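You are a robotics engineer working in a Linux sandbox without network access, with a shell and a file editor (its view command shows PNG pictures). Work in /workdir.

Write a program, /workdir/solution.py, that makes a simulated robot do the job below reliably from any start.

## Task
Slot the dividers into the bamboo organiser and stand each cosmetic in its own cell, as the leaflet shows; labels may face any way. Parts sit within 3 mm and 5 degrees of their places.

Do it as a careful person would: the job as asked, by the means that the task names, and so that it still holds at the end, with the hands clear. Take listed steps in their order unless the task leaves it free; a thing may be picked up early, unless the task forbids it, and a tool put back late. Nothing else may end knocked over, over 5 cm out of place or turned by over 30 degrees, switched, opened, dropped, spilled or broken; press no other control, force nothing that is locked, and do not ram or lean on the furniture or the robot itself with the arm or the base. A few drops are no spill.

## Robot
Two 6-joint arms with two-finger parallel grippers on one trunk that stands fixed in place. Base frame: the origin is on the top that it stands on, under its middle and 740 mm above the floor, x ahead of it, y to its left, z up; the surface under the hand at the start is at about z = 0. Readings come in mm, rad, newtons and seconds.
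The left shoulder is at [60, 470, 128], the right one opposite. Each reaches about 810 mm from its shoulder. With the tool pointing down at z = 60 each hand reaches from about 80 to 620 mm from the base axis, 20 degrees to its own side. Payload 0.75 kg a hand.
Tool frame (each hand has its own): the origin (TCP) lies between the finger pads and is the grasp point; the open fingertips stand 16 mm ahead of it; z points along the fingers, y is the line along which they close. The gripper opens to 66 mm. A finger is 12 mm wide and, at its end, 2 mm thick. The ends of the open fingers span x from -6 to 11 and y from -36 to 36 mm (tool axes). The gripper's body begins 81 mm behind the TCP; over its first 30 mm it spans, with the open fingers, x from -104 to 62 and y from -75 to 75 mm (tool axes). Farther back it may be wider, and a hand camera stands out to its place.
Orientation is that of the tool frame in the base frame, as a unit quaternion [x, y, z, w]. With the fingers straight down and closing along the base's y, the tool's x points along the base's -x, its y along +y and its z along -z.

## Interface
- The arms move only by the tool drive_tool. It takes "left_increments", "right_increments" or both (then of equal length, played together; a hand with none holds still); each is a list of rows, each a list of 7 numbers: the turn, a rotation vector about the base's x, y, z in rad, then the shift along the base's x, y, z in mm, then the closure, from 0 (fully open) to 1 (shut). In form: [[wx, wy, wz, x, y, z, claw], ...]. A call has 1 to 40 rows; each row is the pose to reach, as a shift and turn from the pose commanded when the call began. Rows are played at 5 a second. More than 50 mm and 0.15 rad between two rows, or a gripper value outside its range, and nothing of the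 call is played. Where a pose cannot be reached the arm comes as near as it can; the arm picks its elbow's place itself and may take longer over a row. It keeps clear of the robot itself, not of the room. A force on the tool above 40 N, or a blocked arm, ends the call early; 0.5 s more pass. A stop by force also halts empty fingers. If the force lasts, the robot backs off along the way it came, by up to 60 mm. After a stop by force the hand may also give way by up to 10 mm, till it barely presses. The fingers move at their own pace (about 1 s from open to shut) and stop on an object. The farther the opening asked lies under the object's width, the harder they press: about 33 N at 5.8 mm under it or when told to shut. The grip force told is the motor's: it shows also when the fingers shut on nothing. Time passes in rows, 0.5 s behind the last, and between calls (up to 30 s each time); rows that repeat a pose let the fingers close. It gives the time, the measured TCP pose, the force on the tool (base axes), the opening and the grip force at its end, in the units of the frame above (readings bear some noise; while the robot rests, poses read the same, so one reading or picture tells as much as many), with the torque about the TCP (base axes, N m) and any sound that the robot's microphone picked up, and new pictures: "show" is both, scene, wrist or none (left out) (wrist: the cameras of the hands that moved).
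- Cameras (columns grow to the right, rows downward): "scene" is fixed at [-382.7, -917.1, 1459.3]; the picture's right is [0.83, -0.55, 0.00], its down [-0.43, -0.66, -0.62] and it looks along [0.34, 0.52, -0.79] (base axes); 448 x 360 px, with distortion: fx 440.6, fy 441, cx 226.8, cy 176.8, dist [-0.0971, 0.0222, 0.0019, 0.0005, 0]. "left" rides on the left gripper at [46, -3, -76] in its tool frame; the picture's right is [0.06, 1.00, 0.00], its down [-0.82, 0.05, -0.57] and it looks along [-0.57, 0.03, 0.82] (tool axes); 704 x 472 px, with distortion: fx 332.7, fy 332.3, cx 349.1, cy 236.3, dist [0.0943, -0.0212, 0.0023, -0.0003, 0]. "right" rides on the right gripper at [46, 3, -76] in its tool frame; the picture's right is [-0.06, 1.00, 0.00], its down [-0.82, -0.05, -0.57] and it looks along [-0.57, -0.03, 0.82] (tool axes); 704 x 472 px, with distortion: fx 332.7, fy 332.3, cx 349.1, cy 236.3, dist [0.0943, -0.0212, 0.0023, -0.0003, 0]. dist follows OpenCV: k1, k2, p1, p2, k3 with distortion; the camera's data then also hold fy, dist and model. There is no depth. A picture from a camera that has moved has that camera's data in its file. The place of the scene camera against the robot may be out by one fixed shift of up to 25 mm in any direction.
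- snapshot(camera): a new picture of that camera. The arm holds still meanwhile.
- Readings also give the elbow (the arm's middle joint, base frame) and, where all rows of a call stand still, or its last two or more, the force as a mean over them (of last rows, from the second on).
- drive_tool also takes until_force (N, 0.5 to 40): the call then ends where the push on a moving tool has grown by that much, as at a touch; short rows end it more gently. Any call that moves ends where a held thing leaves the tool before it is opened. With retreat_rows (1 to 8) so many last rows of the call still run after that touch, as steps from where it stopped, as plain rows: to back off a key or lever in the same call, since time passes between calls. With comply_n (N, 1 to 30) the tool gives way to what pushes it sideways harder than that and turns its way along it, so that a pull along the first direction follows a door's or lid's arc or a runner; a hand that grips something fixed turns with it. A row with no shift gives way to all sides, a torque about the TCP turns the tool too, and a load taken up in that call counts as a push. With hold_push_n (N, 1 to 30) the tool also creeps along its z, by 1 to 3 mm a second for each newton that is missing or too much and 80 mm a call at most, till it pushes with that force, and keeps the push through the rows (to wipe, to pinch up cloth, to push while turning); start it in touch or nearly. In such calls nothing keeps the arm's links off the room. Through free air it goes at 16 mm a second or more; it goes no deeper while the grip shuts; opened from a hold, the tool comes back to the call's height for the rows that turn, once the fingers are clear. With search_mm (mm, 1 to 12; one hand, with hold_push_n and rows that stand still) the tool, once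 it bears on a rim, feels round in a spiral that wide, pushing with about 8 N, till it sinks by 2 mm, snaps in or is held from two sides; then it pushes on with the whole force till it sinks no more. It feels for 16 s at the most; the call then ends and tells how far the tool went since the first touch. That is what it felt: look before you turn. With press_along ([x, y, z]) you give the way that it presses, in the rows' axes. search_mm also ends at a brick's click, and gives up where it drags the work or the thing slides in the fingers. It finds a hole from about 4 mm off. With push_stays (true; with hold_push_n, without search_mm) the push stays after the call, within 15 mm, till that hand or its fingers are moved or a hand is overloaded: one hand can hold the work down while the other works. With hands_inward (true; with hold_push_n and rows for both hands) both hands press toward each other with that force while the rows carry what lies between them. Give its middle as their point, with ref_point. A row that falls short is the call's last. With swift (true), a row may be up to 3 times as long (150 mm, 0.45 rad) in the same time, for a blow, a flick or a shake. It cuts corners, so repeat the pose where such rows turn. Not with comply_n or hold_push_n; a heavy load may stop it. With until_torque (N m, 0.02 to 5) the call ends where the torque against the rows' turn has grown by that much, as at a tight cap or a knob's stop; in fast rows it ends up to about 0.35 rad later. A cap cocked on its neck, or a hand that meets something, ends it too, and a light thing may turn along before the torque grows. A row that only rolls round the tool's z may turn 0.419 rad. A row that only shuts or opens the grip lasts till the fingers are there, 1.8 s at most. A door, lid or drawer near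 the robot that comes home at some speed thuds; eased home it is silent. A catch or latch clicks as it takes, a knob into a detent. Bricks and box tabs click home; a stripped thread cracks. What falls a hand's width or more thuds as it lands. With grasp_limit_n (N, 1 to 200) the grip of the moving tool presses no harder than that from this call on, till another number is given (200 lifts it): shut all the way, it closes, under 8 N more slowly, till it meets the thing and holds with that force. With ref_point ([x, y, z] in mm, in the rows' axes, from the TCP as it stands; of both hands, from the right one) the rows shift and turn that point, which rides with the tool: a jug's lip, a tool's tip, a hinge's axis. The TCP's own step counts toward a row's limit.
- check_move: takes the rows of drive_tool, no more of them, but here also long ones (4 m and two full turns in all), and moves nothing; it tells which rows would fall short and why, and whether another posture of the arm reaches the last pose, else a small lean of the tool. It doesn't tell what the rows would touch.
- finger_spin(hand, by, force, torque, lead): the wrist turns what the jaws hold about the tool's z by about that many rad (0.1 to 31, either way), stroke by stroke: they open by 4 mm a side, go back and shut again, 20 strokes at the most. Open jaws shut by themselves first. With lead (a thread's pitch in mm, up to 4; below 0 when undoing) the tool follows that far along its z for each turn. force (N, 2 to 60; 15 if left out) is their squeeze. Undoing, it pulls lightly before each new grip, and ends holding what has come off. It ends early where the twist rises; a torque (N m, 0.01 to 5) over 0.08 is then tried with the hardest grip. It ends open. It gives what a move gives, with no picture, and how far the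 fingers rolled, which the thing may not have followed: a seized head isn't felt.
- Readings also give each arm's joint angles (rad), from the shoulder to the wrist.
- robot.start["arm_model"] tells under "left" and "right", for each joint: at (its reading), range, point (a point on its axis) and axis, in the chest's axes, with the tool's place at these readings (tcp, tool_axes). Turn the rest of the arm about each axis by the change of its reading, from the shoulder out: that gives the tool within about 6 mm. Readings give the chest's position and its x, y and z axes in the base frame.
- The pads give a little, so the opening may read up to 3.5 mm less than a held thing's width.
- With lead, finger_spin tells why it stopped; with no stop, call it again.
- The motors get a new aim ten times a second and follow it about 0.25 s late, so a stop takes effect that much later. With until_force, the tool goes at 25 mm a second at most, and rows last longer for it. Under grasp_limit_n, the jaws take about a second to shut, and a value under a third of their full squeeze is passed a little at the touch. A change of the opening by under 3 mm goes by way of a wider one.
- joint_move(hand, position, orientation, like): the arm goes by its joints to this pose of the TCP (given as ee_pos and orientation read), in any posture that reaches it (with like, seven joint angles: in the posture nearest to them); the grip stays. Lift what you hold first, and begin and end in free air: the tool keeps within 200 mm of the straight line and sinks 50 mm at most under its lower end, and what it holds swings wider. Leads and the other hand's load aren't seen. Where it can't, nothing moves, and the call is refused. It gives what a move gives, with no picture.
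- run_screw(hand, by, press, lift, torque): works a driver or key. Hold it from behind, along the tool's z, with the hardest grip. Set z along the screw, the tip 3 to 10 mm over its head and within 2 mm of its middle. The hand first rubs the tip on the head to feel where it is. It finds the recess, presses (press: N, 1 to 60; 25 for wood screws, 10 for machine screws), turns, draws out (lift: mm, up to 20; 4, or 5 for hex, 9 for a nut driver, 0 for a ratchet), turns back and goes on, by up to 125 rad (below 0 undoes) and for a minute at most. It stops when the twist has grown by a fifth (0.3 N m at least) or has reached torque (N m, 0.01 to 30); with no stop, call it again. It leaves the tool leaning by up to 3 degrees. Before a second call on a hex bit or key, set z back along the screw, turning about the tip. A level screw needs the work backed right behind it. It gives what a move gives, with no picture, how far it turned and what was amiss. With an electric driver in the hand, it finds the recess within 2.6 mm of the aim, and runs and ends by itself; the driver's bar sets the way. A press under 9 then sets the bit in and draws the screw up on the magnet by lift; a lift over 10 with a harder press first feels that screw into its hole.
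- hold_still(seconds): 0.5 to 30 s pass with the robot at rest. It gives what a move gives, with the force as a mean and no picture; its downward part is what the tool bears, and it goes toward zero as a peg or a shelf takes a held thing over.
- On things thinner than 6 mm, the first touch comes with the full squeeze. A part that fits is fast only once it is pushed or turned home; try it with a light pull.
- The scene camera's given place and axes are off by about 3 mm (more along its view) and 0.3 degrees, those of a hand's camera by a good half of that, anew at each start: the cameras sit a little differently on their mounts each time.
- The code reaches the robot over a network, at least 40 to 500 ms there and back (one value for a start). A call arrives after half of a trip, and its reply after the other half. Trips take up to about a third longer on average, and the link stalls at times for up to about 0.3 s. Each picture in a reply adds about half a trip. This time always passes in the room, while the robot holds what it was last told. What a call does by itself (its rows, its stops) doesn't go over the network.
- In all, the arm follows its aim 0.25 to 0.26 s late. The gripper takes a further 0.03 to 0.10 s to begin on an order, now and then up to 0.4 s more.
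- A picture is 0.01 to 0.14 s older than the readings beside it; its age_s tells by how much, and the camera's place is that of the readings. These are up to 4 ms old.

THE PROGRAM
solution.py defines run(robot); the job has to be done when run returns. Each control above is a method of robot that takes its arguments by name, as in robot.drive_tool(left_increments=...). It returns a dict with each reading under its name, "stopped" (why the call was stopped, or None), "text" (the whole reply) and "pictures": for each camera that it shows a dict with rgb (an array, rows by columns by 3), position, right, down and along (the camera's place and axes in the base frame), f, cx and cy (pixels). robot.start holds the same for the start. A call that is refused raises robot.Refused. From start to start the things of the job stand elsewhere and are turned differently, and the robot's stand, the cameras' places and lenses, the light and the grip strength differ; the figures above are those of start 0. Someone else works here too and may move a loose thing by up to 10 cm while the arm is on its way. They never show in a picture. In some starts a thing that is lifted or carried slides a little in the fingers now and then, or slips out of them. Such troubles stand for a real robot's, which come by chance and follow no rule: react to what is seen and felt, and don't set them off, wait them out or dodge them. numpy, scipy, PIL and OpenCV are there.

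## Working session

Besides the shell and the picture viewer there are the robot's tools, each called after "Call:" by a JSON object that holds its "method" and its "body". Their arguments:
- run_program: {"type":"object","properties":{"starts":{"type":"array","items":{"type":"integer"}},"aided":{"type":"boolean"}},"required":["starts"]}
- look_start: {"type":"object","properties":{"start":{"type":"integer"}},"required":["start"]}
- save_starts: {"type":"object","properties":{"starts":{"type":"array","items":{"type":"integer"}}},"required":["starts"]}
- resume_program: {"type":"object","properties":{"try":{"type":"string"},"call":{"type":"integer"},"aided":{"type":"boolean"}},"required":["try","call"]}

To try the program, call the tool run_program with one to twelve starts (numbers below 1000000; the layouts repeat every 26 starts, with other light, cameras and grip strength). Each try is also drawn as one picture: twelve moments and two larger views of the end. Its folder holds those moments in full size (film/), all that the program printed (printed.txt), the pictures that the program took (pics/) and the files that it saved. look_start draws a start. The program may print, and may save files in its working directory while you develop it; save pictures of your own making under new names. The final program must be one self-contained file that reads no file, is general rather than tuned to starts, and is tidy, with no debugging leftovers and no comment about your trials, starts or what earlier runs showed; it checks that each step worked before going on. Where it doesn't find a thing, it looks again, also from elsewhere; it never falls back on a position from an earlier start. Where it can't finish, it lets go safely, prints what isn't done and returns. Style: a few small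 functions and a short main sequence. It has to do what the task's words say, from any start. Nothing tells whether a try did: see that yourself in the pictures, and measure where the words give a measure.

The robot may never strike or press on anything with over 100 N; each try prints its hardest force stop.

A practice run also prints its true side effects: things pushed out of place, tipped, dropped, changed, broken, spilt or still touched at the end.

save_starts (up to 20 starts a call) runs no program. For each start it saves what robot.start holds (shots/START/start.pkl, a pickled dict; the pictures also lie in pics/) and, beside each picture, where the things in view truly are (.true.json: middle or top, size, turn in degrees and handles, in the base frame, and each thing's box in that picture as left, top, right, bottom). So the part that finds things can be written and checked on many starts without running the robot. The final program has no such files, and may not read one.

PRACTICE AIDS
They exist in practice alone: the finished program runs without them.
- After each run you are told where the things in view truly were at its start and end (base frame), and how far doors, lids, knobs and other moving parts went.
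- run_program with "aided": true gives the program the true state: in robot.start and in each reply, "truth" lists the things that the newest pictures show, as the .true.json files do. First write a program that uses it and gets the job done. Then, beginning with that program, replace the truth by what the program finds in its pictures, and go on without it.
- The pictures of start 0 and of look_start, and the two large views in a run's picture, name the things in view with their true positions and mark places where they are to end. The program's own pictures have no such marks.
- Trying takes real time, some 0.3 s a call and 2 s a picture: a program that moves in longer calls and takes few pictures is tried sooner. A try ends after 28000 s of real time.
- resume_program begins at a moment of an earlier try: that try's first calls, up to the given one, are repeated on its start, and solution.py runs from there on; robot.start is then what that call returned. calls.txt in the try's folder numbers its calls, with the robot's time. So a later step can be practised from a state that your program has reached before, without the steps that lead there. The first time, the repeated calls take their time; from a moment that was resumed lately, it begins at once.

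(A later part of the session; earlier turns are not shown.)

```bash
cd /workdir && cat src/d_kit.py src/e_things.py src/f_colour.py
```

```text
# ---------------------------------------------------------------- the organiser and the calibration

FELT, FLOOR, RIM, PITCH = 8.0, 16.0, 48.0, 44.0
TRAY_OUTLINE = np.vstack([rectangle(72.1, 94.1, RIM), rectangle(63.9, 85.9, RIM, -1)])
BOARD_OUTLINE = rectangle(139.2, 359.4, 7.4, -1)


def spot_tray(view):
    """Search a picture for the organiser's rim; returns its rough pose in the camera's frame."""
    across = np.arange(-300, 300, 2.0)
    grid = np.stack(np.broadcast_arrays(across, across[:, None], RIM), -1)
    x, y = np.abs(np.meshgrid(np.arange(-80, 81, 2.0), np.arange(-102, 103, 2.0)))
    depth = np.maximum(x - 68, y - 90)
    template = ((np.abs(depth) <= 4) - 0.5 * (np.abs(depth) <= 10)).astype(np.float32)
    wood, best = woodiness(view.rgb) * view.free, (-np.inf, None)
    for plane in flat(320, 0, deg(np.arange(-15, 16, 3.0))[:, None], np.arange(-30, 31, 10.0)).reshape(-1, 4, 4):
        rectified = sample(wood, view.project(carry(plane, grid)))
        _, score, _, (column, row) = cv2.minMaxLoc(cv2.matchTemplate(rectified, template, cv2.TM_CCORR))
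        if score > best[0]:
            best = score, plane @ shift(across[column] + 80, across[row] + 102)
    return inv(view.camera) @ best[1]


def lock_on(view):
    """The organiser's pose in the camera's frame, or None if the picture does not show it."""
    rough = spot_tray(view) @ shift(z=RIM)
    sight = view, lambda p: placed(rough @ twist(p) @ shift(z=-RIM), TRAY_OUTLINE), np.arange(6), view.shows
    step, _, share = fit_edges([sight], np.zeros(6), [0.06] * 3 + [10] * 3, (10, 7, 5, 3, 2), woodiness)
    note("lock", view.arm.side, step, share)
    return rough @ twist(step) @ shift(z=-RIM) if share[0] > 0.6 else None


def finger_sight(view, used):
    """The fingers' own edges, which tell how the camera sits on the hand."""
    marks = np.vstack([np.vstack([edge(0.6 * a + 0.4 * b, b, (0, -a[1], 0), 4), edge(b, c, (0, -a[1], 0), 3), edge(c, d, (30, 0, 0), 4)])
                       for a, b, c, d, *_ in view.fingers()])
    return view, lambda p: placed(inv(view.arm.mount @ twist(p)), marks), used, lambda points: np.full(len(points), True)


def calibrate(arms, views):
    """Find how both arms differ from their readings, along with the poses of the organiser and its board."""
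    prior = np.r_[np.zeros(48), 320, 0, 0, 20, 0, 0]
    spread = np.r_[ARM_DOUBT, ARM_DOUBT, 200, 200, 0.2, 3, 3, 0.01]

    def sight(view):
        def outline(p):
            tray = inv(view.camera_for(p[:, :24])) @ flat(*p[:, 24:27].T)
            return np.concatenate([placed(tray, TRAY_OUTLINE), placed(tray @ flat(*p[:, 27:].T), BOARD_OUTLINE)], 1)
        return view, outline, np.r_[24 * arms.index(view.arm) + np.arange(24), 48:54], view.shows

    def first_lock(arm):
        for view in views:
            if view.arm is arm and (pose := lock_on(view)) is not None:
                return sight(view), placed(pose, TRAY_OUTLINE)[::20, 0]
        raise Trouble(f"the {arm.side} camera does not find the organiser")

    def mismatch(state):
        p = prior + state * spread
        return np.r_[np.ravel([outline(p[None, used])[0, ::20, 0][:len(rim)] - rim for (_, outline, used, _), rim in locks]), state]

    locks = [first_lock(arm) for arm in arms]
    start = prior + least_squares(mismatch, np.zeros(54)).x * spread
    sights = [sight(view) for view in views] + [finger_sight(view, 24 * arms.index(view.arm) + np.arange(18, 24)) for view in views]
    found, doubt, shares = fit_edges(sights, prior, spread, (14, 12, 10, 7, 5, 3, 2, 2), woodiness, start)
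    note("calibration", np.degrees(found[[0, 1, 2, 3, 4, 5, 24, 25, 26, 27, 28, 29]]), found[48:], shares)
    for arm, error in zip(arms, found[:48].reshape(2, 24)):
        arm.error = error
    for view in views:
        view.align()
    return flat(*found[48:51]), flat(*found[48:51]) @ flat(*found[51:])
# ---------------------------------------------------------------- things

def lipstick(colour):
    return [(1, 25.4, 10.6, 10.7, "black"), (29.2, 75.6, 10.8, 10.8, colour)], (58, 48, 38)


def varnish(colour):
    return [(1.3, 29.8, 13.9, 14.3, colour), (29.8, 38.5, 14.3, 9.1, colour), (38.5, 73.6, 9.1, 7.9, "white")], (56, 49, 16)


# In the leaflet's order: rows from the back, each from the left. Each has sections (two heights, the radii
# there and a colour) and the heights at which to grip it, the best first.
COSMETICS = {
    "primer": ([(1.1, 66.3, 15.8, 15.8, "beige"), (69.7, 99.8, 12.6, 12.4, "gold")], (82, 50)),
    "face mist": ([(1.5, 78.7, 14.8, 14.8, "teal"), (83.6, 107.7, 10.3, 9.8, "silver")], (93, 62)),
    "lip gloss": ([(1, 56.5, 10.6, 10.7, "purple"), (56.6, 97.7, 11, 10.6, "silver")], (80, 68, 45)),
    "kabuki brush": ([(1.2, 54, 14.4, 14.7, "black"), (56, 77.8, 13.6, 17.2, "brown"), (77.8, 88.7, 17.2, 10.7, "brown")], (72, 40)),
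    "red lipstick": lipstick("red"), "pink lipstick": lipstick("pink"), "orange lipstick": lipstick("orange"),
    "blush stick": ([(1, 24.5, 14.4, 14.4, "white"), (27.8, 69.6, 14.4, 14.4, "white")], (52, 43, 35)),
    "blue nail varnish": varnish("blue"), "green nail varnish": varnish("green"), "yellow nail varnish": varnish("yellow")}


class Block:
    """A box-shaped thing; its pose is that of the middle of its underside."""

    def __init__(self, name, pose, size, marks=None):
        self.name, self.pose, self.half, self.height, self.marks = name, pose, np.array(size) / 2, size[2], marks

    def distance(self, points):
        beyond = np.abs(carry(inv(self.pose), points) - (0, 0, self.half[2])) - self.half
        return norm(np.maximum(beyond, 0), axis=-1) + np.minimum(beyond.max(-1), 0)

    def outline(self, pose):
        return placed(pose, self.marks)


class Divider(Block):
    """A divider that runs along its x axis. The long ones are slotted from above, the short ones from below."""

    spins, doubted = turn("z", np.array([0, np.pi])), False

    def __init__(self, kind, pose):
        length, slots, mouth, holds = (171, (-44, 0, 44), 36, (22, -22)) if kind == "long" else (127, (-22, 22), 0, (0, 42, -42))
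        marks = [rectangle(length / 2, 2, z, step=4) for z in (0, 36)]
        marks = [part[np.abs(part[:, 0, :1] - slots).min(1) > 5] for part in marks]
        marks += [edge((x, -1, 36), (x, 1, 36), (-x, 0, 0), 0.7) for x in (-length / 2, length / 2)]
        for x, k in product(slots, (-1, 1)):
            marks += [edge((x + 4.4 * k, -1, mouth), (x + 4.4 * k, 1, mouth), (k, 0, 0), 1.5)]
            marks += [edge((x + 2.4 * k, y, 18), (x + 2.4 * k, y, mouth), (k, 0, 0), 4)[:-1] for y in (-2, 2)]
        marks += [edge((x, y, 0), (x, y, 36), (-x, 0, 0), 3) for x in (-length / 2, length / 2) for y in (-2, 2)]
        super().__init__(kind + " divider", pose, (length, 4, 36), np.vstack(marks))
        self.holds = [((x, 0, 19), 4, 2.0 * (abs(x) > 30)) for x in holds]
        self.shell = np.mgrid[-1:1:21j, 0:1, 0:2:3j].reshape(3, -1).T * self.half


class Round:
    """A thing turned about its z axis; its pose is that of the middle of its foot."""

    def __init__(self, name, pose, sections):
        self.name, self.pose, self.sections = name, pose, sections
        self.profile = np.vstack([((low, lower), (high, upper)) for low, high, lower, upper, _ in sections]).T
        self.height, self.radius = self.profile.max(1)

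    def distance(self, points):
        x, y, z = np.moveaxis(carry(inv(self.pose), points), -1, 0)
        off_axis, nearest = np.hypot(x, y), np.inf
        for low, high, lower, upper, _ in self.sections:
            out, past = off_axis - np.interp(z, (low, high), (lower, upper)), np.maximum(low - z, z - high)
            nearest = np.minimum(nearest, np.hypot(np.maximum(out, 0), np.maximum(past, 0)) + np.minimum(np.maximum(out, past), 0))
        return nearest


class Cosmetic(Round):
    """A bottle, stick or brush.

    A hold is a place to grip, the width there and how much less it is liked; badge spans the colour that it is known by.
    """

    spins, doubted = turn("z", deg(np.arange(0, 360, 15.0))), False

    def __init__(self, name):
        super().__init__(name, None, COSMETICS[name][0])
        self.holds = [((0, 0, z), 2 * np.interp(z + np.arange(-7, 11), *self.profile).max(), (self.height - z - 17) / 8) for z in COSMETICS[name][1]]
        self.badge, z = self.sections[name.endswith("lipstick")][:2], np.linspace(0, self.height, 9)
        self.shell = around(deg(np.arange(0, 360, 45))[:, None], np.interp(z, *self.profile), z, 0, 0, 1)[:, :, 0].reshape(-1, 3)

    def outline(self, pose):
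        """Marks on the flanks and rings for a stack of poses in the camera's frame."""
        eye, marks = inv(pose)[:, :3, 3], []
        facing, away = np.arctan2(eye[:, 1:2], eye[:, :1]), np.hypot(eye[:, 1:2], eye[:, :1])
        for low, high, lower, upper, _ in self.sections:
            slope, z = (upper - lower) / (high - low), np.arange(low + 3, high - 1, 4.0)
            flank = np.arccos(np.clip((lower + slope * (eye[:, 2:] - low)) / away, -1, 1))
            marks += [around(facing + side * flank, lower + slope * (z - low), z, 0, slope, 1) for side in (-1, 1)]
            ring = facing + np.linspace(-np.pi, np.pi, 16, endpoint=False)
            marks += [around(ring, radius, level, 1 / radius, 0, 0) for radius, level in ((lower, low), (upper, high))]
        marks = np.concatenate(marks, 1)
        return carry(pose, marks.reshape(len(pose), -1, 3)).reshape(marks.shape)


def around(angle, radius, z, *along):
    """Marks at cylinder coordinates, on edges that run along the given change of those."""
    steps = 0.1 * np.array([(0, 0, 0), along, (0, -1, 0)])
    angle, radius, z = (value[..., None] + step for value, step in zip(np.broadcast_arrays(angle, radius, z), steps.T))
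    return np.stack([radius * np.cos(angle), radius * np.sin(angle), z], -1)


def clearance(things, points):
    return np.min([thing.distance(points) for thing in things] + [np.full(points.shape[:-1], 999.0)], 0)


def unhidden(eye, points, things):
    rays = points[:, None] + unit(eye - points)[:, None] * np.geomspace(2.5, 170, 20)[:, None]
    return clearance(things, rays).min(1) > -0.3


def in_sight(view, points, things):
    return view.shows(carry(inv(view.camera), points)) & unhidden(view.camera[:3, 3], points, things)


def refit(thing, views, others, spread, reaches=(4, 3, 2, 2), frame=None, quiet=False):
    """Fit a thing's pose to its edges, turning it about frame. Returns the share of them met in each picture."""
    frame = shift(*(thing.pose @ shift(z=thing.height / 2))[:3, 3]) if frame is None else frame
    seat = inv(frame) @ thing.pose

    def sight(view):
        marks = thing.outline((inv(view.camera) @ thing.pose)[None])[0]
        seen = in_sight(view, carry(view.camera, marks[:, 0]), [thing, *others])
        return view, lambda p: thing.outline(inv(view.camera) @ frame @ twist(p) @ seat), np.arange(6), lambda _: seen

    sights = [one for one in map(sight, views) if one[3](None).sum() > 10]
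    if not sights:
        return np.zeros(1)
    step, doubt, shares = fit_edges(sights, np.zeros(6), np.array(spread) + 1e-6, reaches, any_change)
    note("refit", thing.name, step * SHOW, doubt * SHOW, shares, skip=quiet)
    thing.pose = frame @ twist(step) @ seat
    return shares
# ---------------------------------------------------------------- colours

# Redness, blueness and brightness of each colour, and the spread of its brightness. The first three are backgrounds.
COLOURS = {"felt": (0.06, 0.13, 4.6, 0.35), "table": (-0.03, 0.08, 5.1, 0.25), "wall": (-0.13, 0.33, 4.6, 0.4),
           "beige": (0.2, -0.19, 4.75, 0.4), "gold": (0.28, -0.68, 4.4, 0.5), "teal": (-0.61, 0.02, 4.55, 0.4),
           "silver": (0.03, 0.06, 4.8, 0.6), "purple": (0.33, 0.69, 4.25, 0.4), "black": (0.05, 0.07, 3.5, 0.3),
           "brown": (0.27, -0.13, 4.3, 0.4), "red": (1.2, 0.2, 4.25, 0.4), "pink": (0.52, 0.24, 5.0, 0.4),
           "orange": (0.65, -0.52, 4.6, 0.4), "white": (0.01, 0.0, 5.3, 0.45), "green": (-0.66, -0.32, 4.4, 0.4),
           "yellow": (0.15, -0.87, 4.8, 0.4), "blue": (-0.33, 0.64, 4.4, 0.4)}


def tints(view, board):
    """Redness, blueness and brightness of a picture, balanced on the felt and the table."""
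    logs = np.log(view.rgb + 8)
    raw = np.dstack([logs[..., 0] - logs[..., 1], logs[..., 2] - logs[..., 1], logs.mean(2)])
    x, y = np.mgrid[-300:200:6, -420:420:6].reshape(2, -1)
    felt = (np.abs(x) < 140) & (np.abs(y) < 360)
    ground = carry(inv(view.camera) @ board, np.c_[x, y, FELT * felt])
    cast = sample(raw, view.pixels(ground)) - np.where(felt[:, None], (0.06, 0.13, 4.72), (-0.03, 0.08, 5.21))
    raw -= np.median(np.vstack([cast[view.shows(ground)], (0, -0.06, -0.3)]), 0).astype(np.float32)
    raw[view.rgb.min(2) > 235, :2] = 0
    return raw


def covered(view, blocks):
    """Which pixels of the halved picture look toward the blocks."""
    mask = np.zeros(np.array(view.free.shape) // 2, np.uint8)
    for block in blocks:
        points = carry(inv(view.camera) @ block.pose, np.mgrid[-1:1:15j, -1:1:15j, 0:2:5j].reshape(3, -1).T * block.half)
        if (points[:, 2] > 10).any():
            cv2.fillConvexPoly(mask, cv2.convexHull(np.int32(view.pixels(points[points[:, 2] > 10]) / 2)), 1)
    return mask > 0


def likeness(view, board, backdrops):
    """For each pixel of the halved picture, how much it looks like each colour; it counts less on the backdrops."""
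    red, blue, light = np.moveaxis(cv2.pyrDown(view.tints), -1, 0)
    odds = []
    for a, b, level, spread in COLOURS.values():
        strength = float(np.hypot(a, b))
        fade, hue = ((red - a) * a + (blue - b) * b) / strength, (red * b - blue * a) / strength
        widths = 0.25 * strength + 0.025, 0.08 * strength + 0.035, spread
        odds.append(np.exp(-0.5 * sum((miss / width) ** 2 for miss, width in zip((fade, hue, light - level), widths))) / float(np.prod(widths)))
    on_board = covered(view, [board])
    ground = np.where(on_board, odds[0] + 0.1 * odds[1], odds[1] + odds[2]) + 4
    weight = np.where(covered(view, backdrops), np.float32(110), np.float32(255))
    return np.dstack([np.uint8(weight * one / (one + ground)) for one in odds])


def colour_at(thing, z):
    """The numbers of a cosmetic's colours at these heights."""
    numbers = np.array([list(COLOURS).index(section[4]) for section in thing.sections])
    return numbers[np.searchsorted([section[1] for section in thing.sections[:-1]], z)]


def colour_match(thing, poses, views, span=None):
    """How well each pose explains the pictures: the thing's colours within its outline and not beside it."""
    low, high = span or (0, thing.height)
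    z = np.linspace(low + 3, high - 3, 12)
    radius = np.interp(z, *thing.profile)
    offsets, total, count = radius[:, None] * [-1, -0.6, 0.6, 1] + [-4, 0, 0, 4], np.zeros(len(poses)), 12
    for view in views:
        local = inv(view.camera) @ poses
        points, axis = carry(local, z[:, None] * [0, 0, 1]), local[:, None, :3, 2]
        side = np.cross(axis, unit(points))
        met = z - radius * (axis * unit(points)).sum(-1) / (norm(side, axis=-1) + 0.01)
        pixels = view.pixels(points[:, :, None] + unit(side)[:, :, None] * offsets[..., None])
        column, row = np.moveaxis(np.clip(pixels + 0.5, 0, np.array(view.free.shape[::-1]) - 1).astype(int), -1, 0)
        like, seen = view.likeness[row // 2, column // 2, colour_at(thing, met)[..., None]], view.free[row, column]
        total, count = total + ((like * seen) @ [-0.6, 1, 1, -0.6]).sum(1) / 255, count + seen[..., 1:3].sum((1, 2))
    return total / count


def wrong_shade(thing, views):
    """By how much a cosmetic's own colour is too faint, or fainter than that of another of its kind."""
    kind = [Cosmetic(name) for name in COSMETICS if name.split()[1:] == thing.name.split()[1:]]
    shades = {one.name: colour_match(one, thing.pose[None], views, one.badge)[0] for one in kind}
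    return max(0.12, *shades.values()) - shades[thing.name]


def ring_match(thing, views):
    """How golden the pictures are where a cosmetic's ring should be; this tells the ends of a plain one apart."""
    level, yellow = (thing.sections[0][1] + thing.sections[1][0]) / 2, [0.0]
    for view in views:
        local = inv(view.camera) @ thing.pose
        facing = np.arctan2(*inv(local)[[1, 0], 3])
        points = carry(local, around(facing + np.linspace(-1, 1, 9), thing.sections[0][3], level, 0, 0, 1)[:, 0])
        yellow += list(-sample(view.tints, view.pixels(points[view.shows(points)]))[:, 1])
    return np.mean(np.clip(yellow, 0, 0.25))


def colour_votes(views, spots):
    """How much the pictures agree that a patch of each colour is at each spot."""
    votes, voters = np.zeros((*spots.shape[:-1], len(COLOURS)), np.float32), np.full(spots.shape[:-1], 2)
    for view in views:
        local = carry(inv(view.camera), spots)
        seen = view.shows(local)
        column, row = (view.pixels(local[seen]) / 2).astype(int).T
        patches = cv2.morphologyEx(view.likeness, cv2.MORPH_OPEN, np.ones((5, 5)))
        votes[seen] += patches[row, column] - 0.8 * cv2.blur(patches, (41, 41))[row, column]
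        voters += seen
    return votes / voters[..., None]


def peaks(spots, votes, count, apart=35):
    """The spots with the most votes, well apart."""
    for _ in range(count):
        best = spots[np.unravel_index(votes.argmax(), votes.shape)]
        votes = np.where(norm(spots - best, axis=-1) < apart, -np.inf, votes)
        yield best
```

```bash
cd /workdir && cat src/g_scene.py src/h_plan.py
```

```text
# ---------------------------------------------------------------- the scene

SURE, LIKELY = 0.85, 0.72


class Scene:
    """What is known of the table: the fixtures, and where each loose thing is."""

    def __init__(self, arms, views):
        self.arms, (self.tray, self.board) = arms, calibrate(arms, views)
        sheet = [edge((-60, y, 0), (-60, y, 300), (0, -y / 210, 0), 10) for y in (-210, 210)] + [edge((-60, -210, 0), (-60, 210, 0), (0, 0, 1), 10)]
        lip = np.vstack([rectangle(121, 90, 6, step=6), rectangle(114, 83, 6, -1, step=6)])
        leaflet = Block("leaflet", self.board @ shift(172, 0, 5.7) @ turn("y", deg(30)) @ shift(60), (120, 420, 300), np.vstack(sheet))
        rim = Block("tub", self.board @ shift(74, -519, 84), (242, 180, 6), lip[(np.abs(lip[:, 0, :2]) < (96, 65)).any(1)])
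        for thing in leaflet, rim:
            refit(thing, views, [], (0, 0, 0.02, 4, 4, 0), (7, 5, 3, 2))
        self.backdrops = [leaflet, rim] + [Block("tub", rim.pose @ shift(z=-84), size) for size in ((228, 166, 90), (200, 140, 135))]
        self.floors = [Block("table", shift(z=-100), (4000, 4000, 100)), Block("board", self.board, (289, 730, FELT)),
                       Block("organiser", self.tray, (144, 188, FLOOR))]
        self.fixtures = self.backdrops + self.floors + [
            Block("organiser", self.tray @ shift(x, y), (144 if y else 8, 188 if x else 8, RIM)) for x, y in ((68, 0), (-68, 0), (0, 90), (0, -90))] + [
            Block("wall", self.board @ shift(y=680), (2000, 200, 1500)), Round("trunk", shift(), [(0, 700, 52, 52, None)])] + [
            Round("shoulder", shift(60, y), [(0, 12, 105, 105, None), (12, 180, 68, 68, None)]) for y in (-470, 470)]
        self.loose = []

    def others(self, *things):
        return [other for other in self.fixtures + self.loose if other not in things]

    def partner(self, arm):
        return self.arms[arm is self.arms[0]]

    def study(self, view):
        view.tints = tints(view, self.board)
        view.likeness = likeness(view, self.floors[1], self.backdrops)
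        return view

    def look(self, arm):
        return self.study(arm.look())

    def ground(self, points):
        """The height of whatever a thing would stand on there."""
        return np.max([(np.abs(carry(inv(floor.pose), points)[..., :2]) < floor.half[:2]).all(-1) * (floor.pose[2, 3] + floor.height)
                       for floor in self.floors], 0)

    def track(self, views, search=True):
        """Follow the organiser, which slides when it is nudged, with all that it holds. Returns its displacement.

        It is searched for afresh only in pictures that can show the whole of its rim.
        """
        def fit(pose, hiding):
            rim = Block("rim", flat(*pose[:2, 3], np.arctan2(pose[1, 0], pose[0, 0])), (0, 0, 2 * RIM), TRAY_OUTLINE)
            return refit(rim, views, hiding, (0, 0, 0.01, 1.5, 1.5, 0.7), (8, 6, 4, 3, 2)).mean(), rim.pose

        share, pose = fit(self.tray, self.others())
        for view in views:
            if search and share < 0.65 and view.covers(self.tray[:3, 3]) and (locked := lock_on(view)) is not None:
                share, pose = max((share, pose), fit(view.camera @ locked, []), key=lambda one: one[0] - 0.1 * (one[1] is not pose))
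        moved = shift(z=-pose[2, 3]) @ pose @ inv(self.tray) if share > 0.45 else np.eye(4)
        for thing in self.others():
            if thing.name == "organiser" or self.contains(thing.pose):
                thing.pose = moved @ thing.pose
        self.tray = moved @ self.tray
        return moved

    def contains(self, pose):
        """Whether a thing with this pose stands in the organiser."""
        return all(np.abs((inv(self.tray) @ pose)[:3, 3] - (0, 0, FLOOR)) < (64, 86, 7))

    def confirm(self, thing, views):
        """How surely the pictures show a thing at or close by where it is thought to be, and its pose there."""
        trial, sway, plain, found = copy(thing), 0.03 * (leaning(thing.pose) > 0.01), isinstance(thing, Divider), []
        spread, frame = ((0, 0.02, 0, 0, 0.7, 2), thing.pose) if plain and self.contains(thing.pose) else ((sway, sway, 0.03, 2.5, 2.5, 30 * sway), None)
        for offset in rings(*(() if plain else (11, 22)), count=8):
            trial.pose = shift(*offset) @ thing.pose
            share = refit(trial, views, self.others(thing), spread, (8, 6, 4, 3, 2), frame, quiet=True).mean()
            found.append((share + (0.2 if plain else colour_match(trial, trial.pose[None], views)[0]) - 0.1 * offset.any(), trial.pose))
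            if found[-1][0] > 1.05:
                break
        sureness, pose = max(found, key=lambda one: one[0])
        note("confirm", thing.name, sureness, found[0][0], step_between(thing.pose, pose) * SHOW)
        return sureness, pose

    def follow(self, thing, views, enough):
        """Move a thing to where the pictures show it close by. Returns whether they do."""
        sureness, pose = self.confirm(thing, views)
        if sureness > enough:
            thing.pose = pose
        return sureness > enough

    def grounded(self, thing, poses):
        """The poses of a cosmetic let down to the ground, and made upright where they nearly are."""
        middle = shift(z=thing.height / 2)
        upright = shift(*(poses @ middle)[:, :3, 3].T) @ inv(middle)
        poses = np.where(leaning(poses)[:, None, None] < deg(12), upright, poses)
        rings = carry(poses, np.r_[0, thing.profile[0, 1:]][:, None] * [0, 0, 1])
        return shift(z=(self.ground(rings) + thing.profile[1] * np.sin(leaning(poses))[:, None] - rings[..., 2]).max(1)) @ poses

    def best_pose(self, thing, poses, views):
        """The pose that best matches a cosmetic's colours, after some rounds of shaking the best of the given ones."""
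        chance, middle, others = np.random.default_rng(0), shift(z=thing.height / 2), self.others(thing)
        for size in 0.7 ** np.arange(6):
            poses = self.grounded(thing, poses)
            room = clearance(others, carry(poses, np.linspace(10, thing.height - 10, 5)[:, None] * [0, 0, 1])).min(1)
            scores = colour_match(thing, poses, views) - 0.02 * np.maximum(7 - room, 0)
            best = poses[scores.argmax()]
            sway = 0.2 * (leaning(best) > 0.01)
            shakes = chance.normal(size=(80, 6)) * [sway, sway, 0, 5, 5, 5] * size * (np.arange(80) > 0)[:, None]
            poses = best @ middle @ twist(shakes) @ inv(middle)
        return scores.max(), best

    def pin_down(self, thing, views):
        """Fit a cosmetic to its edges, trying it turned and either end up unless it stands. Returns how sure the fit is."""
        starts, spread, found = thing.pose[None], (0, 0, 0, 3, 3, 0), []
        if leaning(thing.pose) > 0.01:
            ends = np.array([np.eye(4), shift(z=thing.height) @ turn("x", np.pi)])
            hub = shift(*(thing.pose @ shift(z=np.mean(thing.badge)))[:3, 3])
            turned = hub @ turn("z", np.arange(-2, 3) / 4) @ inv(hub) @ thing.pose
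            starts, spread = (turned[:, None, None] @ ends[:, None] @ shift(z=[-4.0, 0, 4])).reshape(-1, 4, 4), (0.1, 0.1, 0.1, 3, 3, 1.5)
        scores = colour_match(thing, starts, views)
        for thing.pose in starts[scores > scores.max() - 0.2]:
            share = refit(thing, views, self.others(thing), spread, (6, 4, 3, 2)).mean()
            found.append((share + 0.5 * colour_match(thing, thing.pose[None], views)[0], ring_match(thing, views), thing.pose))
        sureness, _, thing.pose = max(found, key=lambda one: one[0] + 2 * one[1])
        note("pin", thing.name, len(found), sureness, wrong_shade(thing, views))
        return sureness - 4 * wrong_shade(thing, views)

    def find_cosmetic(self, thing, spots, votes, views):
        """Look for a cosmetic, standing, lying or leaning, at the spots that have its colour. Returns how sure it is."""
        levels = np.flatnonzero(spots[0, 0, :, 2] < thing.height)
        standing = votes[:, :, levels, colour_at(thing, spots[0, 0, levels, 2] - FELT / 2)].sum(-1)
        low, high = thing.badge
        attitudes = turn("z", deg(np.arange(0, 360, 20.0)))[:, None] @ turn("y", deg([25, 45, 65, 90]))
        seats = (attitudes[:, :, None] @ shift(z=-np.linspace(low + 6, high - 6, 4))).reshape(-1, 4, 4)
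        found = []
        for upright, fallen in zip(peaks(spots[:, :, 0], standing, 8), peaks(spots[:, :, :6], votes[:, :, :6, colour_at(thing, low + 1)], 8)):
            for spot, poses in (upright, shift(*upright)[None]), (fallen, shift(*fallen) @ seats):
                near = [view for view in views if view.covers(spot)]
                thing.pose = self.best_pose(thing, poses, near)[1]
                found.append((self.pin_down(thing, near), thing.pose))
                if found[-1][0] > SURE:
                    break
            sureness, thing.pose = max(found, key=lambda one: one[0])
            if sureness > SURE:
                break
        votes[thing.distance(spots) < 4] = 0
        return sureness

    def find_cosmetics(self, things, views):
        """Search the whole table for these cosmetics, the plain-coloured ones last. Returns those that are not seen."""
        self.loose = [thing for thing in self.loose if thing not in things]
        spots = np.moveaxis(np.mgrid[20:680:6.0, -540:480:6, 12:100:8], 0, -1)
        votes, missing = colour_votes(views, spots) * (clearance(self.others(), spots) > 3)[..., None], []
        for thing in sorted(things, key=lambda one: one.sections[1][4] in ("gold", "brown") or one.sections[0][4] == "white"):
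            (self.loose if self.find_cosmetic(thing, spots, votes, views) > LIKELY else missing).append(thing)
        return missing

    def find_dividers(self, views):
        """The dividers that stand on the board, the long ones first."""
        across, along = np.arange(-150, 150.0), np.arange(-370, 370.0)
        grid = carry(self.board, np.stack(np.broadcast_arrays(across, along[:, None], FELT + 32), -1))
        wood, seen = 0, 0.5
        for view in views:
            pixels = view.project(grid)
            warmth = np.clip((view.tints[..., 0] - view.tints[..., 1] - 0.1) / 0.3, 0, 1)
            wood, seen = wood + sample(warmth * view.free, pixels), seen + sample(view.free, pixels)
        wood, found = np.float32((wood / seen) ** 3 * (clearance(self.fixtures, grid) > 15)), []
        for kind, length in [("long", 171)] * 2 + [("short", 127)] * 3:
            score = 1.3 * cv2.blur(wood, (5, length)) - 0.3 * cv2.blur(wood, (5, length + 30))
            row, column = np.unravel_index(score.argmax(), score.shape)
            wood[:, max(column - 15, 0):column + 16] = 0
            found.append(Divider(kind, self.board @ flat(across[column], along[row], deg(90), FELT)))
        for thing in found:
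            if refit(thing, views, found + self.fixtures, (0, 0, 0.02, 2, 5, 0), (6, 4, 3, 2, 2)).mean() < 0.35:
                raise Trouble(f"a {thing.name} is not to be seen")
        return found


def leaning(pose):
    return np.arccos(np.clip(pose[..., 2, 2], -1, 1))
# ---------------------------------------------------------------- planning

BITE = shift(3, 0, 10)
LIFT, STAND_OFF, PLAY = 55.0, 50.0, 7.0
GOOD, FAIR = 26.0, 16.0
# The hand behind the fingers as balls (x, y, z, radius): its rail, its camera, its bracket and the wrist.
BODY = np.array([(x, y, -87, 21) for x in (-20, 10) for y in np.linspace(-62, 62, 9)] + [(32, 0, -90, 18), (51, 0, -81, 19)]
                + [(x, y, -117, 32) for x in (-55, -75, -95) for y in (-6, 6)] + [(0, 0, z, 42) for z in (-120, -150, -180, -210)])


def hand_balls(gap):
    z = np.array([16.7, 11, 5, -2, -10, -20, -30, -42, -55, -68])
    near, far, inner, outer = (np.interp(z, (-68, -55, -40, -20, 0, 16.7), sizes) for sizes in (
        (-30, -27, -22, -14.6, -7.3, -1.2), (28, 26, 22, 15.3, 12, 9.1), (8, 6.5, 5, 3.2, 1.5, 0), (45, 29, 27, 19, 10, 2)))
    return np.vstack([np.c_[x, side * (gap / 2 + y), z, np.clip(-z / 20, 0, 4)]
                      for x in (near, (near + far) / 2, far) for y in (inner, outer) for side in (-1, 1)] + [BODY])


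def arm_balls(arm, q, balls):
    """Centres and radii of the balls that ride on the tool, and of those that stand for the forearm."""
    elbow, wrist, tool = arm.links(q)
    forearm = np.linspace(elbow[..., :3, 3], wrist[..., :3, 3], 6, axis=-2)
    return np.concatenate([carry(tool, balls[:, :3]), forearm], -2), np.r_[balls[:, 3], 75, 50, 45, 45, 45, 45]


def room(arm, q, balls, things):
    """How far the arm, and the balls that ride on its tool, keep from the things."""
    centres, radii = arm_balls(arm, q, balls)
    return (clearance(things, centres) - radii).min(-1)


class Limb:
    """An arm as an obstacle for the other one."""

    def __init__(self, arm, q):
        self.centres, self.radii = arm_balls(arm, q, np.vstack([BODY, [(0, y, z, 28) for y in (-35, 35) for z in (-45, -8)]]))

    def distance(self, points):
        return (norm(points[..., None, :] - self.centres, axis=-1) - self.radii).min(-1)


def lift_off(scene, thing):
    """The shift that lifts a thing clear: straight up, unless something overhangs it."""
    ways = np.c_[rings(18, count=8), np.full(9, LIFT)]
    points = carry(thing.pose, thing.shell) + ways[:, None, None] * np.array([0.4, 0.7, 1])[:, None, None]
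    free = np.minimum(clearance(scene.others(thing, *scene.floors), points).min((1, 2)), 8)
    return shift(*ways[np.argmax(free + 5 * (np.arange(9) == 0)) if isinstance(thing, Cosmetic) else 0])


def rate(scene, arm, thing, pose, grips, gap, lift, ignore=()):
    """For each grip on a thing at this pose: the best spin about the thing's axis, and its score (below 0: no way)."""
    tools = (pose @ thing.spins @ grips[:, None]).reshape(-1, 4, 4)
    stations = [tools, tools @ shift(z=-STAND_OFF), lift @ tools, tools @ shift(z=-STAND_OFF / 2), shift(*lift[:3, 3] / 2) @ tools]
    q = arm.joints_for(np.array(stations))
    itself = copy(thing)
    itself.pose = pose
    near = [other for other in scene.others(thing, *scene.floors, *ignore) if other.distance(pose[None, :3, 3])[0] < 330 or other.name == "wall"]
    reach, slant = slack(q).min(0), np.degrees(leaning(tools @ DOWN))
    free = np.where((reach > 0.03) & (slant < 62), 14.0, -1.0)
    for number, angles in enumerate(q):
        left = free > 0
        touchable = scene.floors + [itself] * (number in (0, 3))
        clear = room(arm, angles[left], hand_balls(gap), touchable) > 1.5
        free[left] = np.minimum(free[left], np.where(clear, room(arm, angles[left], hand_balls(gap), near) - 2, -1))
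    score = np.where(free > 0, 10 + 6 * np.sqrt(np.abs(free)) + 40 * np.minimum(reach, 0.25) - slant / 6 - slant ** 2 / 600, -1).reshape(len(grips), -1)
    return thing.spins[score.argmax(1)], score.max(1)


Move = namedtuple("Move", "score arm width spin grip goal lift")


def plan(scene, arms, thing, goal, start=None, ignore=()):
    """The best way for one hand to take a thing to the goal; None if there is none."""
    moves = []
    start, lift = (thing.pose, lift_off(scene, thing)) if start is None else (start, shift(z=LIFT))
    for arm in arms:
        for place, width, dislike in thing.holds:
            grips = shift(*place) @ turn("y", deg(np.arange(-130, 131, 10.0))) @ DOWN @ inv(BITE)
            spins, taking = rate(scene, arm, thing, start, grips, width + 2 * PLAY, lift, ignore)
            grips, spins, taking = grips[taking > 0], spins[taking > 0], taking[taking > 0]
            if len(grips):
                turns, leaving = rate(scene, arm, thing, goal, grips, width + PLAY + 2, shift(z=LIFT), ignore)
                moves += [Move(0.6 * min(one, two) + 0.2 * (one + two) - dislike, arm, width, spin, grip, goal @ end, lift)
                          for one, two, grip, spin, end in zip(taking, leaving, grips, spins, turns) if two > 0]
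    return max(moves, key=lambda move: move.score, default=None)


def free_spots(scene, arms, thing, goal):
    """Level places with room to stand a thing on its way to the goal, the best first."""
    spots = np.moveaxis(np.mgrid[110:560:10.0, -400:400:10, 30:31], 0, -1)[:, :, 0]
    ground = scene.ground(spots)
    level = np.all([scene.ground(spots + (x, y, 0)) == ground for x in (-22, 22) for y in (-22, 22)], 0) & (ground < FLOOR)
    merit = np.minimum(clearance(scene.others(thing, *scene.floors), spots), 85) - 999 * ~level - 99 * (clearance(scene.stands, spots) < 40)
    for place in thing.pose, goal:
        arm = min(arms, key=lambda one: norm(one.shoulder[:2, 3] - place[:2, 3]))
        distance = norm(spots[..., :2] - arm.shoulder[:2, 3], axis=-1)
        merit -= 0.4 * np.maximum(np.abs(distance - 380) - 110, 0) + 0.02 * norm(spots - place[:3, 3], axis=-1)
    return [shift(*spot[:2], scene.ground(spot[None])[0]) for spot in peaks(spots, merit, 8, 55)]


def stopovers(scene, arms, thing, goal):
    """Poses to leave a thing in, each with the pose to take it to next and a handicap.

    A fallen thing that can only be gripped from straight above is first laid down somewhere more open.
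    """
    spots = free_spots(scene, arms, thing, goal)
    yield from ((spot, goal, 0) for spot in spots)
    if leaning(thing.pose) > 0.01:
        for spot, yaw in product(spots[:5], deg(np.arange(0, 360, 45))):
            lying = scene.grounded(thing, (spot @ turn("z", yaw) @ turn("y", deg(90)) @ shift(z=-thing.height / 2))[None])[0]
            if np.ptp(scene.ground(carry(lying, 1.2 * thing.shell - (0, 0, 10)))) == 0:
                yield lying, spot, 5


def by_way_of_spot(scene, arms, thing, goal, onward=True):
    """The best move to a place from which a thing can go on, and the score of the worse of the two legs."""
    best = None, -np.inf
    for stop, then, handicap in stopovers(scene, arms, thing, goal):
        if best[1] > GOOD - handicap:
            break
        first = plan(scene, arms, thing, stop)
        second = plan(scene, arms, thing, then, stop) if first and onward else first
        if second and min(first.score, second.score) - handicap > best[1]:
            best = first, min(first.score, second.score) - handicap
    return best


def next_move(scene, arms, thing, goal, movable):
    """What to move next, and how, to get a thing to its goal: directly, by way of a free spot, or after clearing the way."""
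    direct = plan(scene, arms, thing, goal)
    if direct and direct.score > GOOD:
        return thing, direct
    first, score = by_way_of_spot(scene, arms, thing, goal) if isinstance(thing, Cosmetic) else (None, -np.inf)
    if direct and direct.score > max(score - 5, FAIR):
        return thing, direct
    if score > FAIR:
        return thing, first
    sites = np.array([thing.pose[:3, 3], goal[:3, 3]]) + (0, 0, 40)
    for other in sorted((one for one in movable if one is not thing), key=lambda one: one.distance(sites).min())[:4]:
        freed = plan(scene, arms, thing, goal, ignore=[other])
        if freed and freed.score > (direct.score + 3 if direct else 0) and (aside := by_way_of_spot(scene, arms, other, other.pose, False)[0]):
            return other, aside
    if direct or first:
        return thing, direct or first
    raise Trouble(f"there is no way to move the {thing.name}")


def exits(arm, q):
    """Joint angles above the given ones from which to travel on, the best first."""
    tool = arm.tool_at(q)
    ways = np.array([(x, y, max(height - tool[2, 3], 0)) for height in (240, 200, 160, 0) for x, y in rings(50, 100, 160, count=12)])
    ways = ways[np.argsort(norm(ways[:, :2], axis=1) - 1.5 * ways[:, 2], kind="stable")]
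    angles = arm.joints_for(shift(*ways.T) @ tool)
    return angles[(slack(angles) > 0.02) & (np.abs(angles - q).max(1) < 1.5)]


def route(scene, arm, goal, balls, load=None):
    """Joint angles that lead up from where the arm is, across and down to the goal, clear of everything; None if there are none."""
    things = scene.others(load) + [Limb(scene.partner(arm), scene.partner(arm).q)]

    def clear(start, end, margin):
        count = int(max(norm((arm.tool_at(start) - arm.tool_at(end))[:3, 3]) / 10, np.abs(end - start).max() / 0.08)) + 2
        return room(arm, np.linspace(start, end, count), balls, things).min() > margin

    for wish in (22, 14, 8, 3):
        ends = [(q, min(wish, room(arm, q, balls, things) - 1.5)) for q in (arm.q, goal)]
        ups, downs = (list(islice((via for via in exits(arm, q) if clear(q, via, margin)), 4)) for q, margin in ends)
        for middle in [], [arm.joints_for(stance(300, -250 * arm.sign, 260, 0, 0))]:
            for up, down in product(ups, downs):
                way = [up, *middle, down]
                if all(clear(start, end, wish) for start, end in zip(way, way[1:])):
                    note("route", wish, len(middle), arm.tool_at(up)[:3, 3], arm.tool_at(down)[:3, 3])
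                    return [*way, goal]
    return None


def stance(x, y, z, yaw, tilt):
    return flat(x, y, deg(yaw), z) @ turn("y", deg(tilt)) @ DOWN


def vantage(scene, arm, thing, goal):
    """The pose from which an idle hand best sees the other one let a thing down on its goal."""
    worker, target = scene.partner(arm), scene.tray if scene.contains(goal) else goal
    limbs = [Limb(worker, q) for q in worker.joints_for(shift(z=[0, -LIFT]) @ worker.tool)]
    yaws = np.repeat(np.arange(-170, 181, 10), 2)
    stances = flat(*target[:2, 3], deg(50 * arm.sign + yaws)) @ np.array([stance(-250, 0, 180, 0, -16), stance(-205, 0, 180, 0, -12)] * 36)
    q, balls, points = arm.joints_for(stances), hand_balls(OPENING), carry(thing.pose, thing.shell)
    free = (slack(q) > 0.05) & (room(arm, q, balls, scene.others()) > 20) & (room(arm, q, balls, limbs) > 40)
    merits = [unhidden((tool @ arm.mount)[:3, 3], points, scene.others(thing)).mean() - abs(yaw) / 300 + 0.1 * arm.is_at(tool)
              for tool, yaw in zip(stances[free], yaws[free])]
    best = stances[free][np.argsort(merits)[::-1][:4]]
    return next((tool for tool in best if route(scene, arm, arm.joints_for(tool), balls)), arm.tool)
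```

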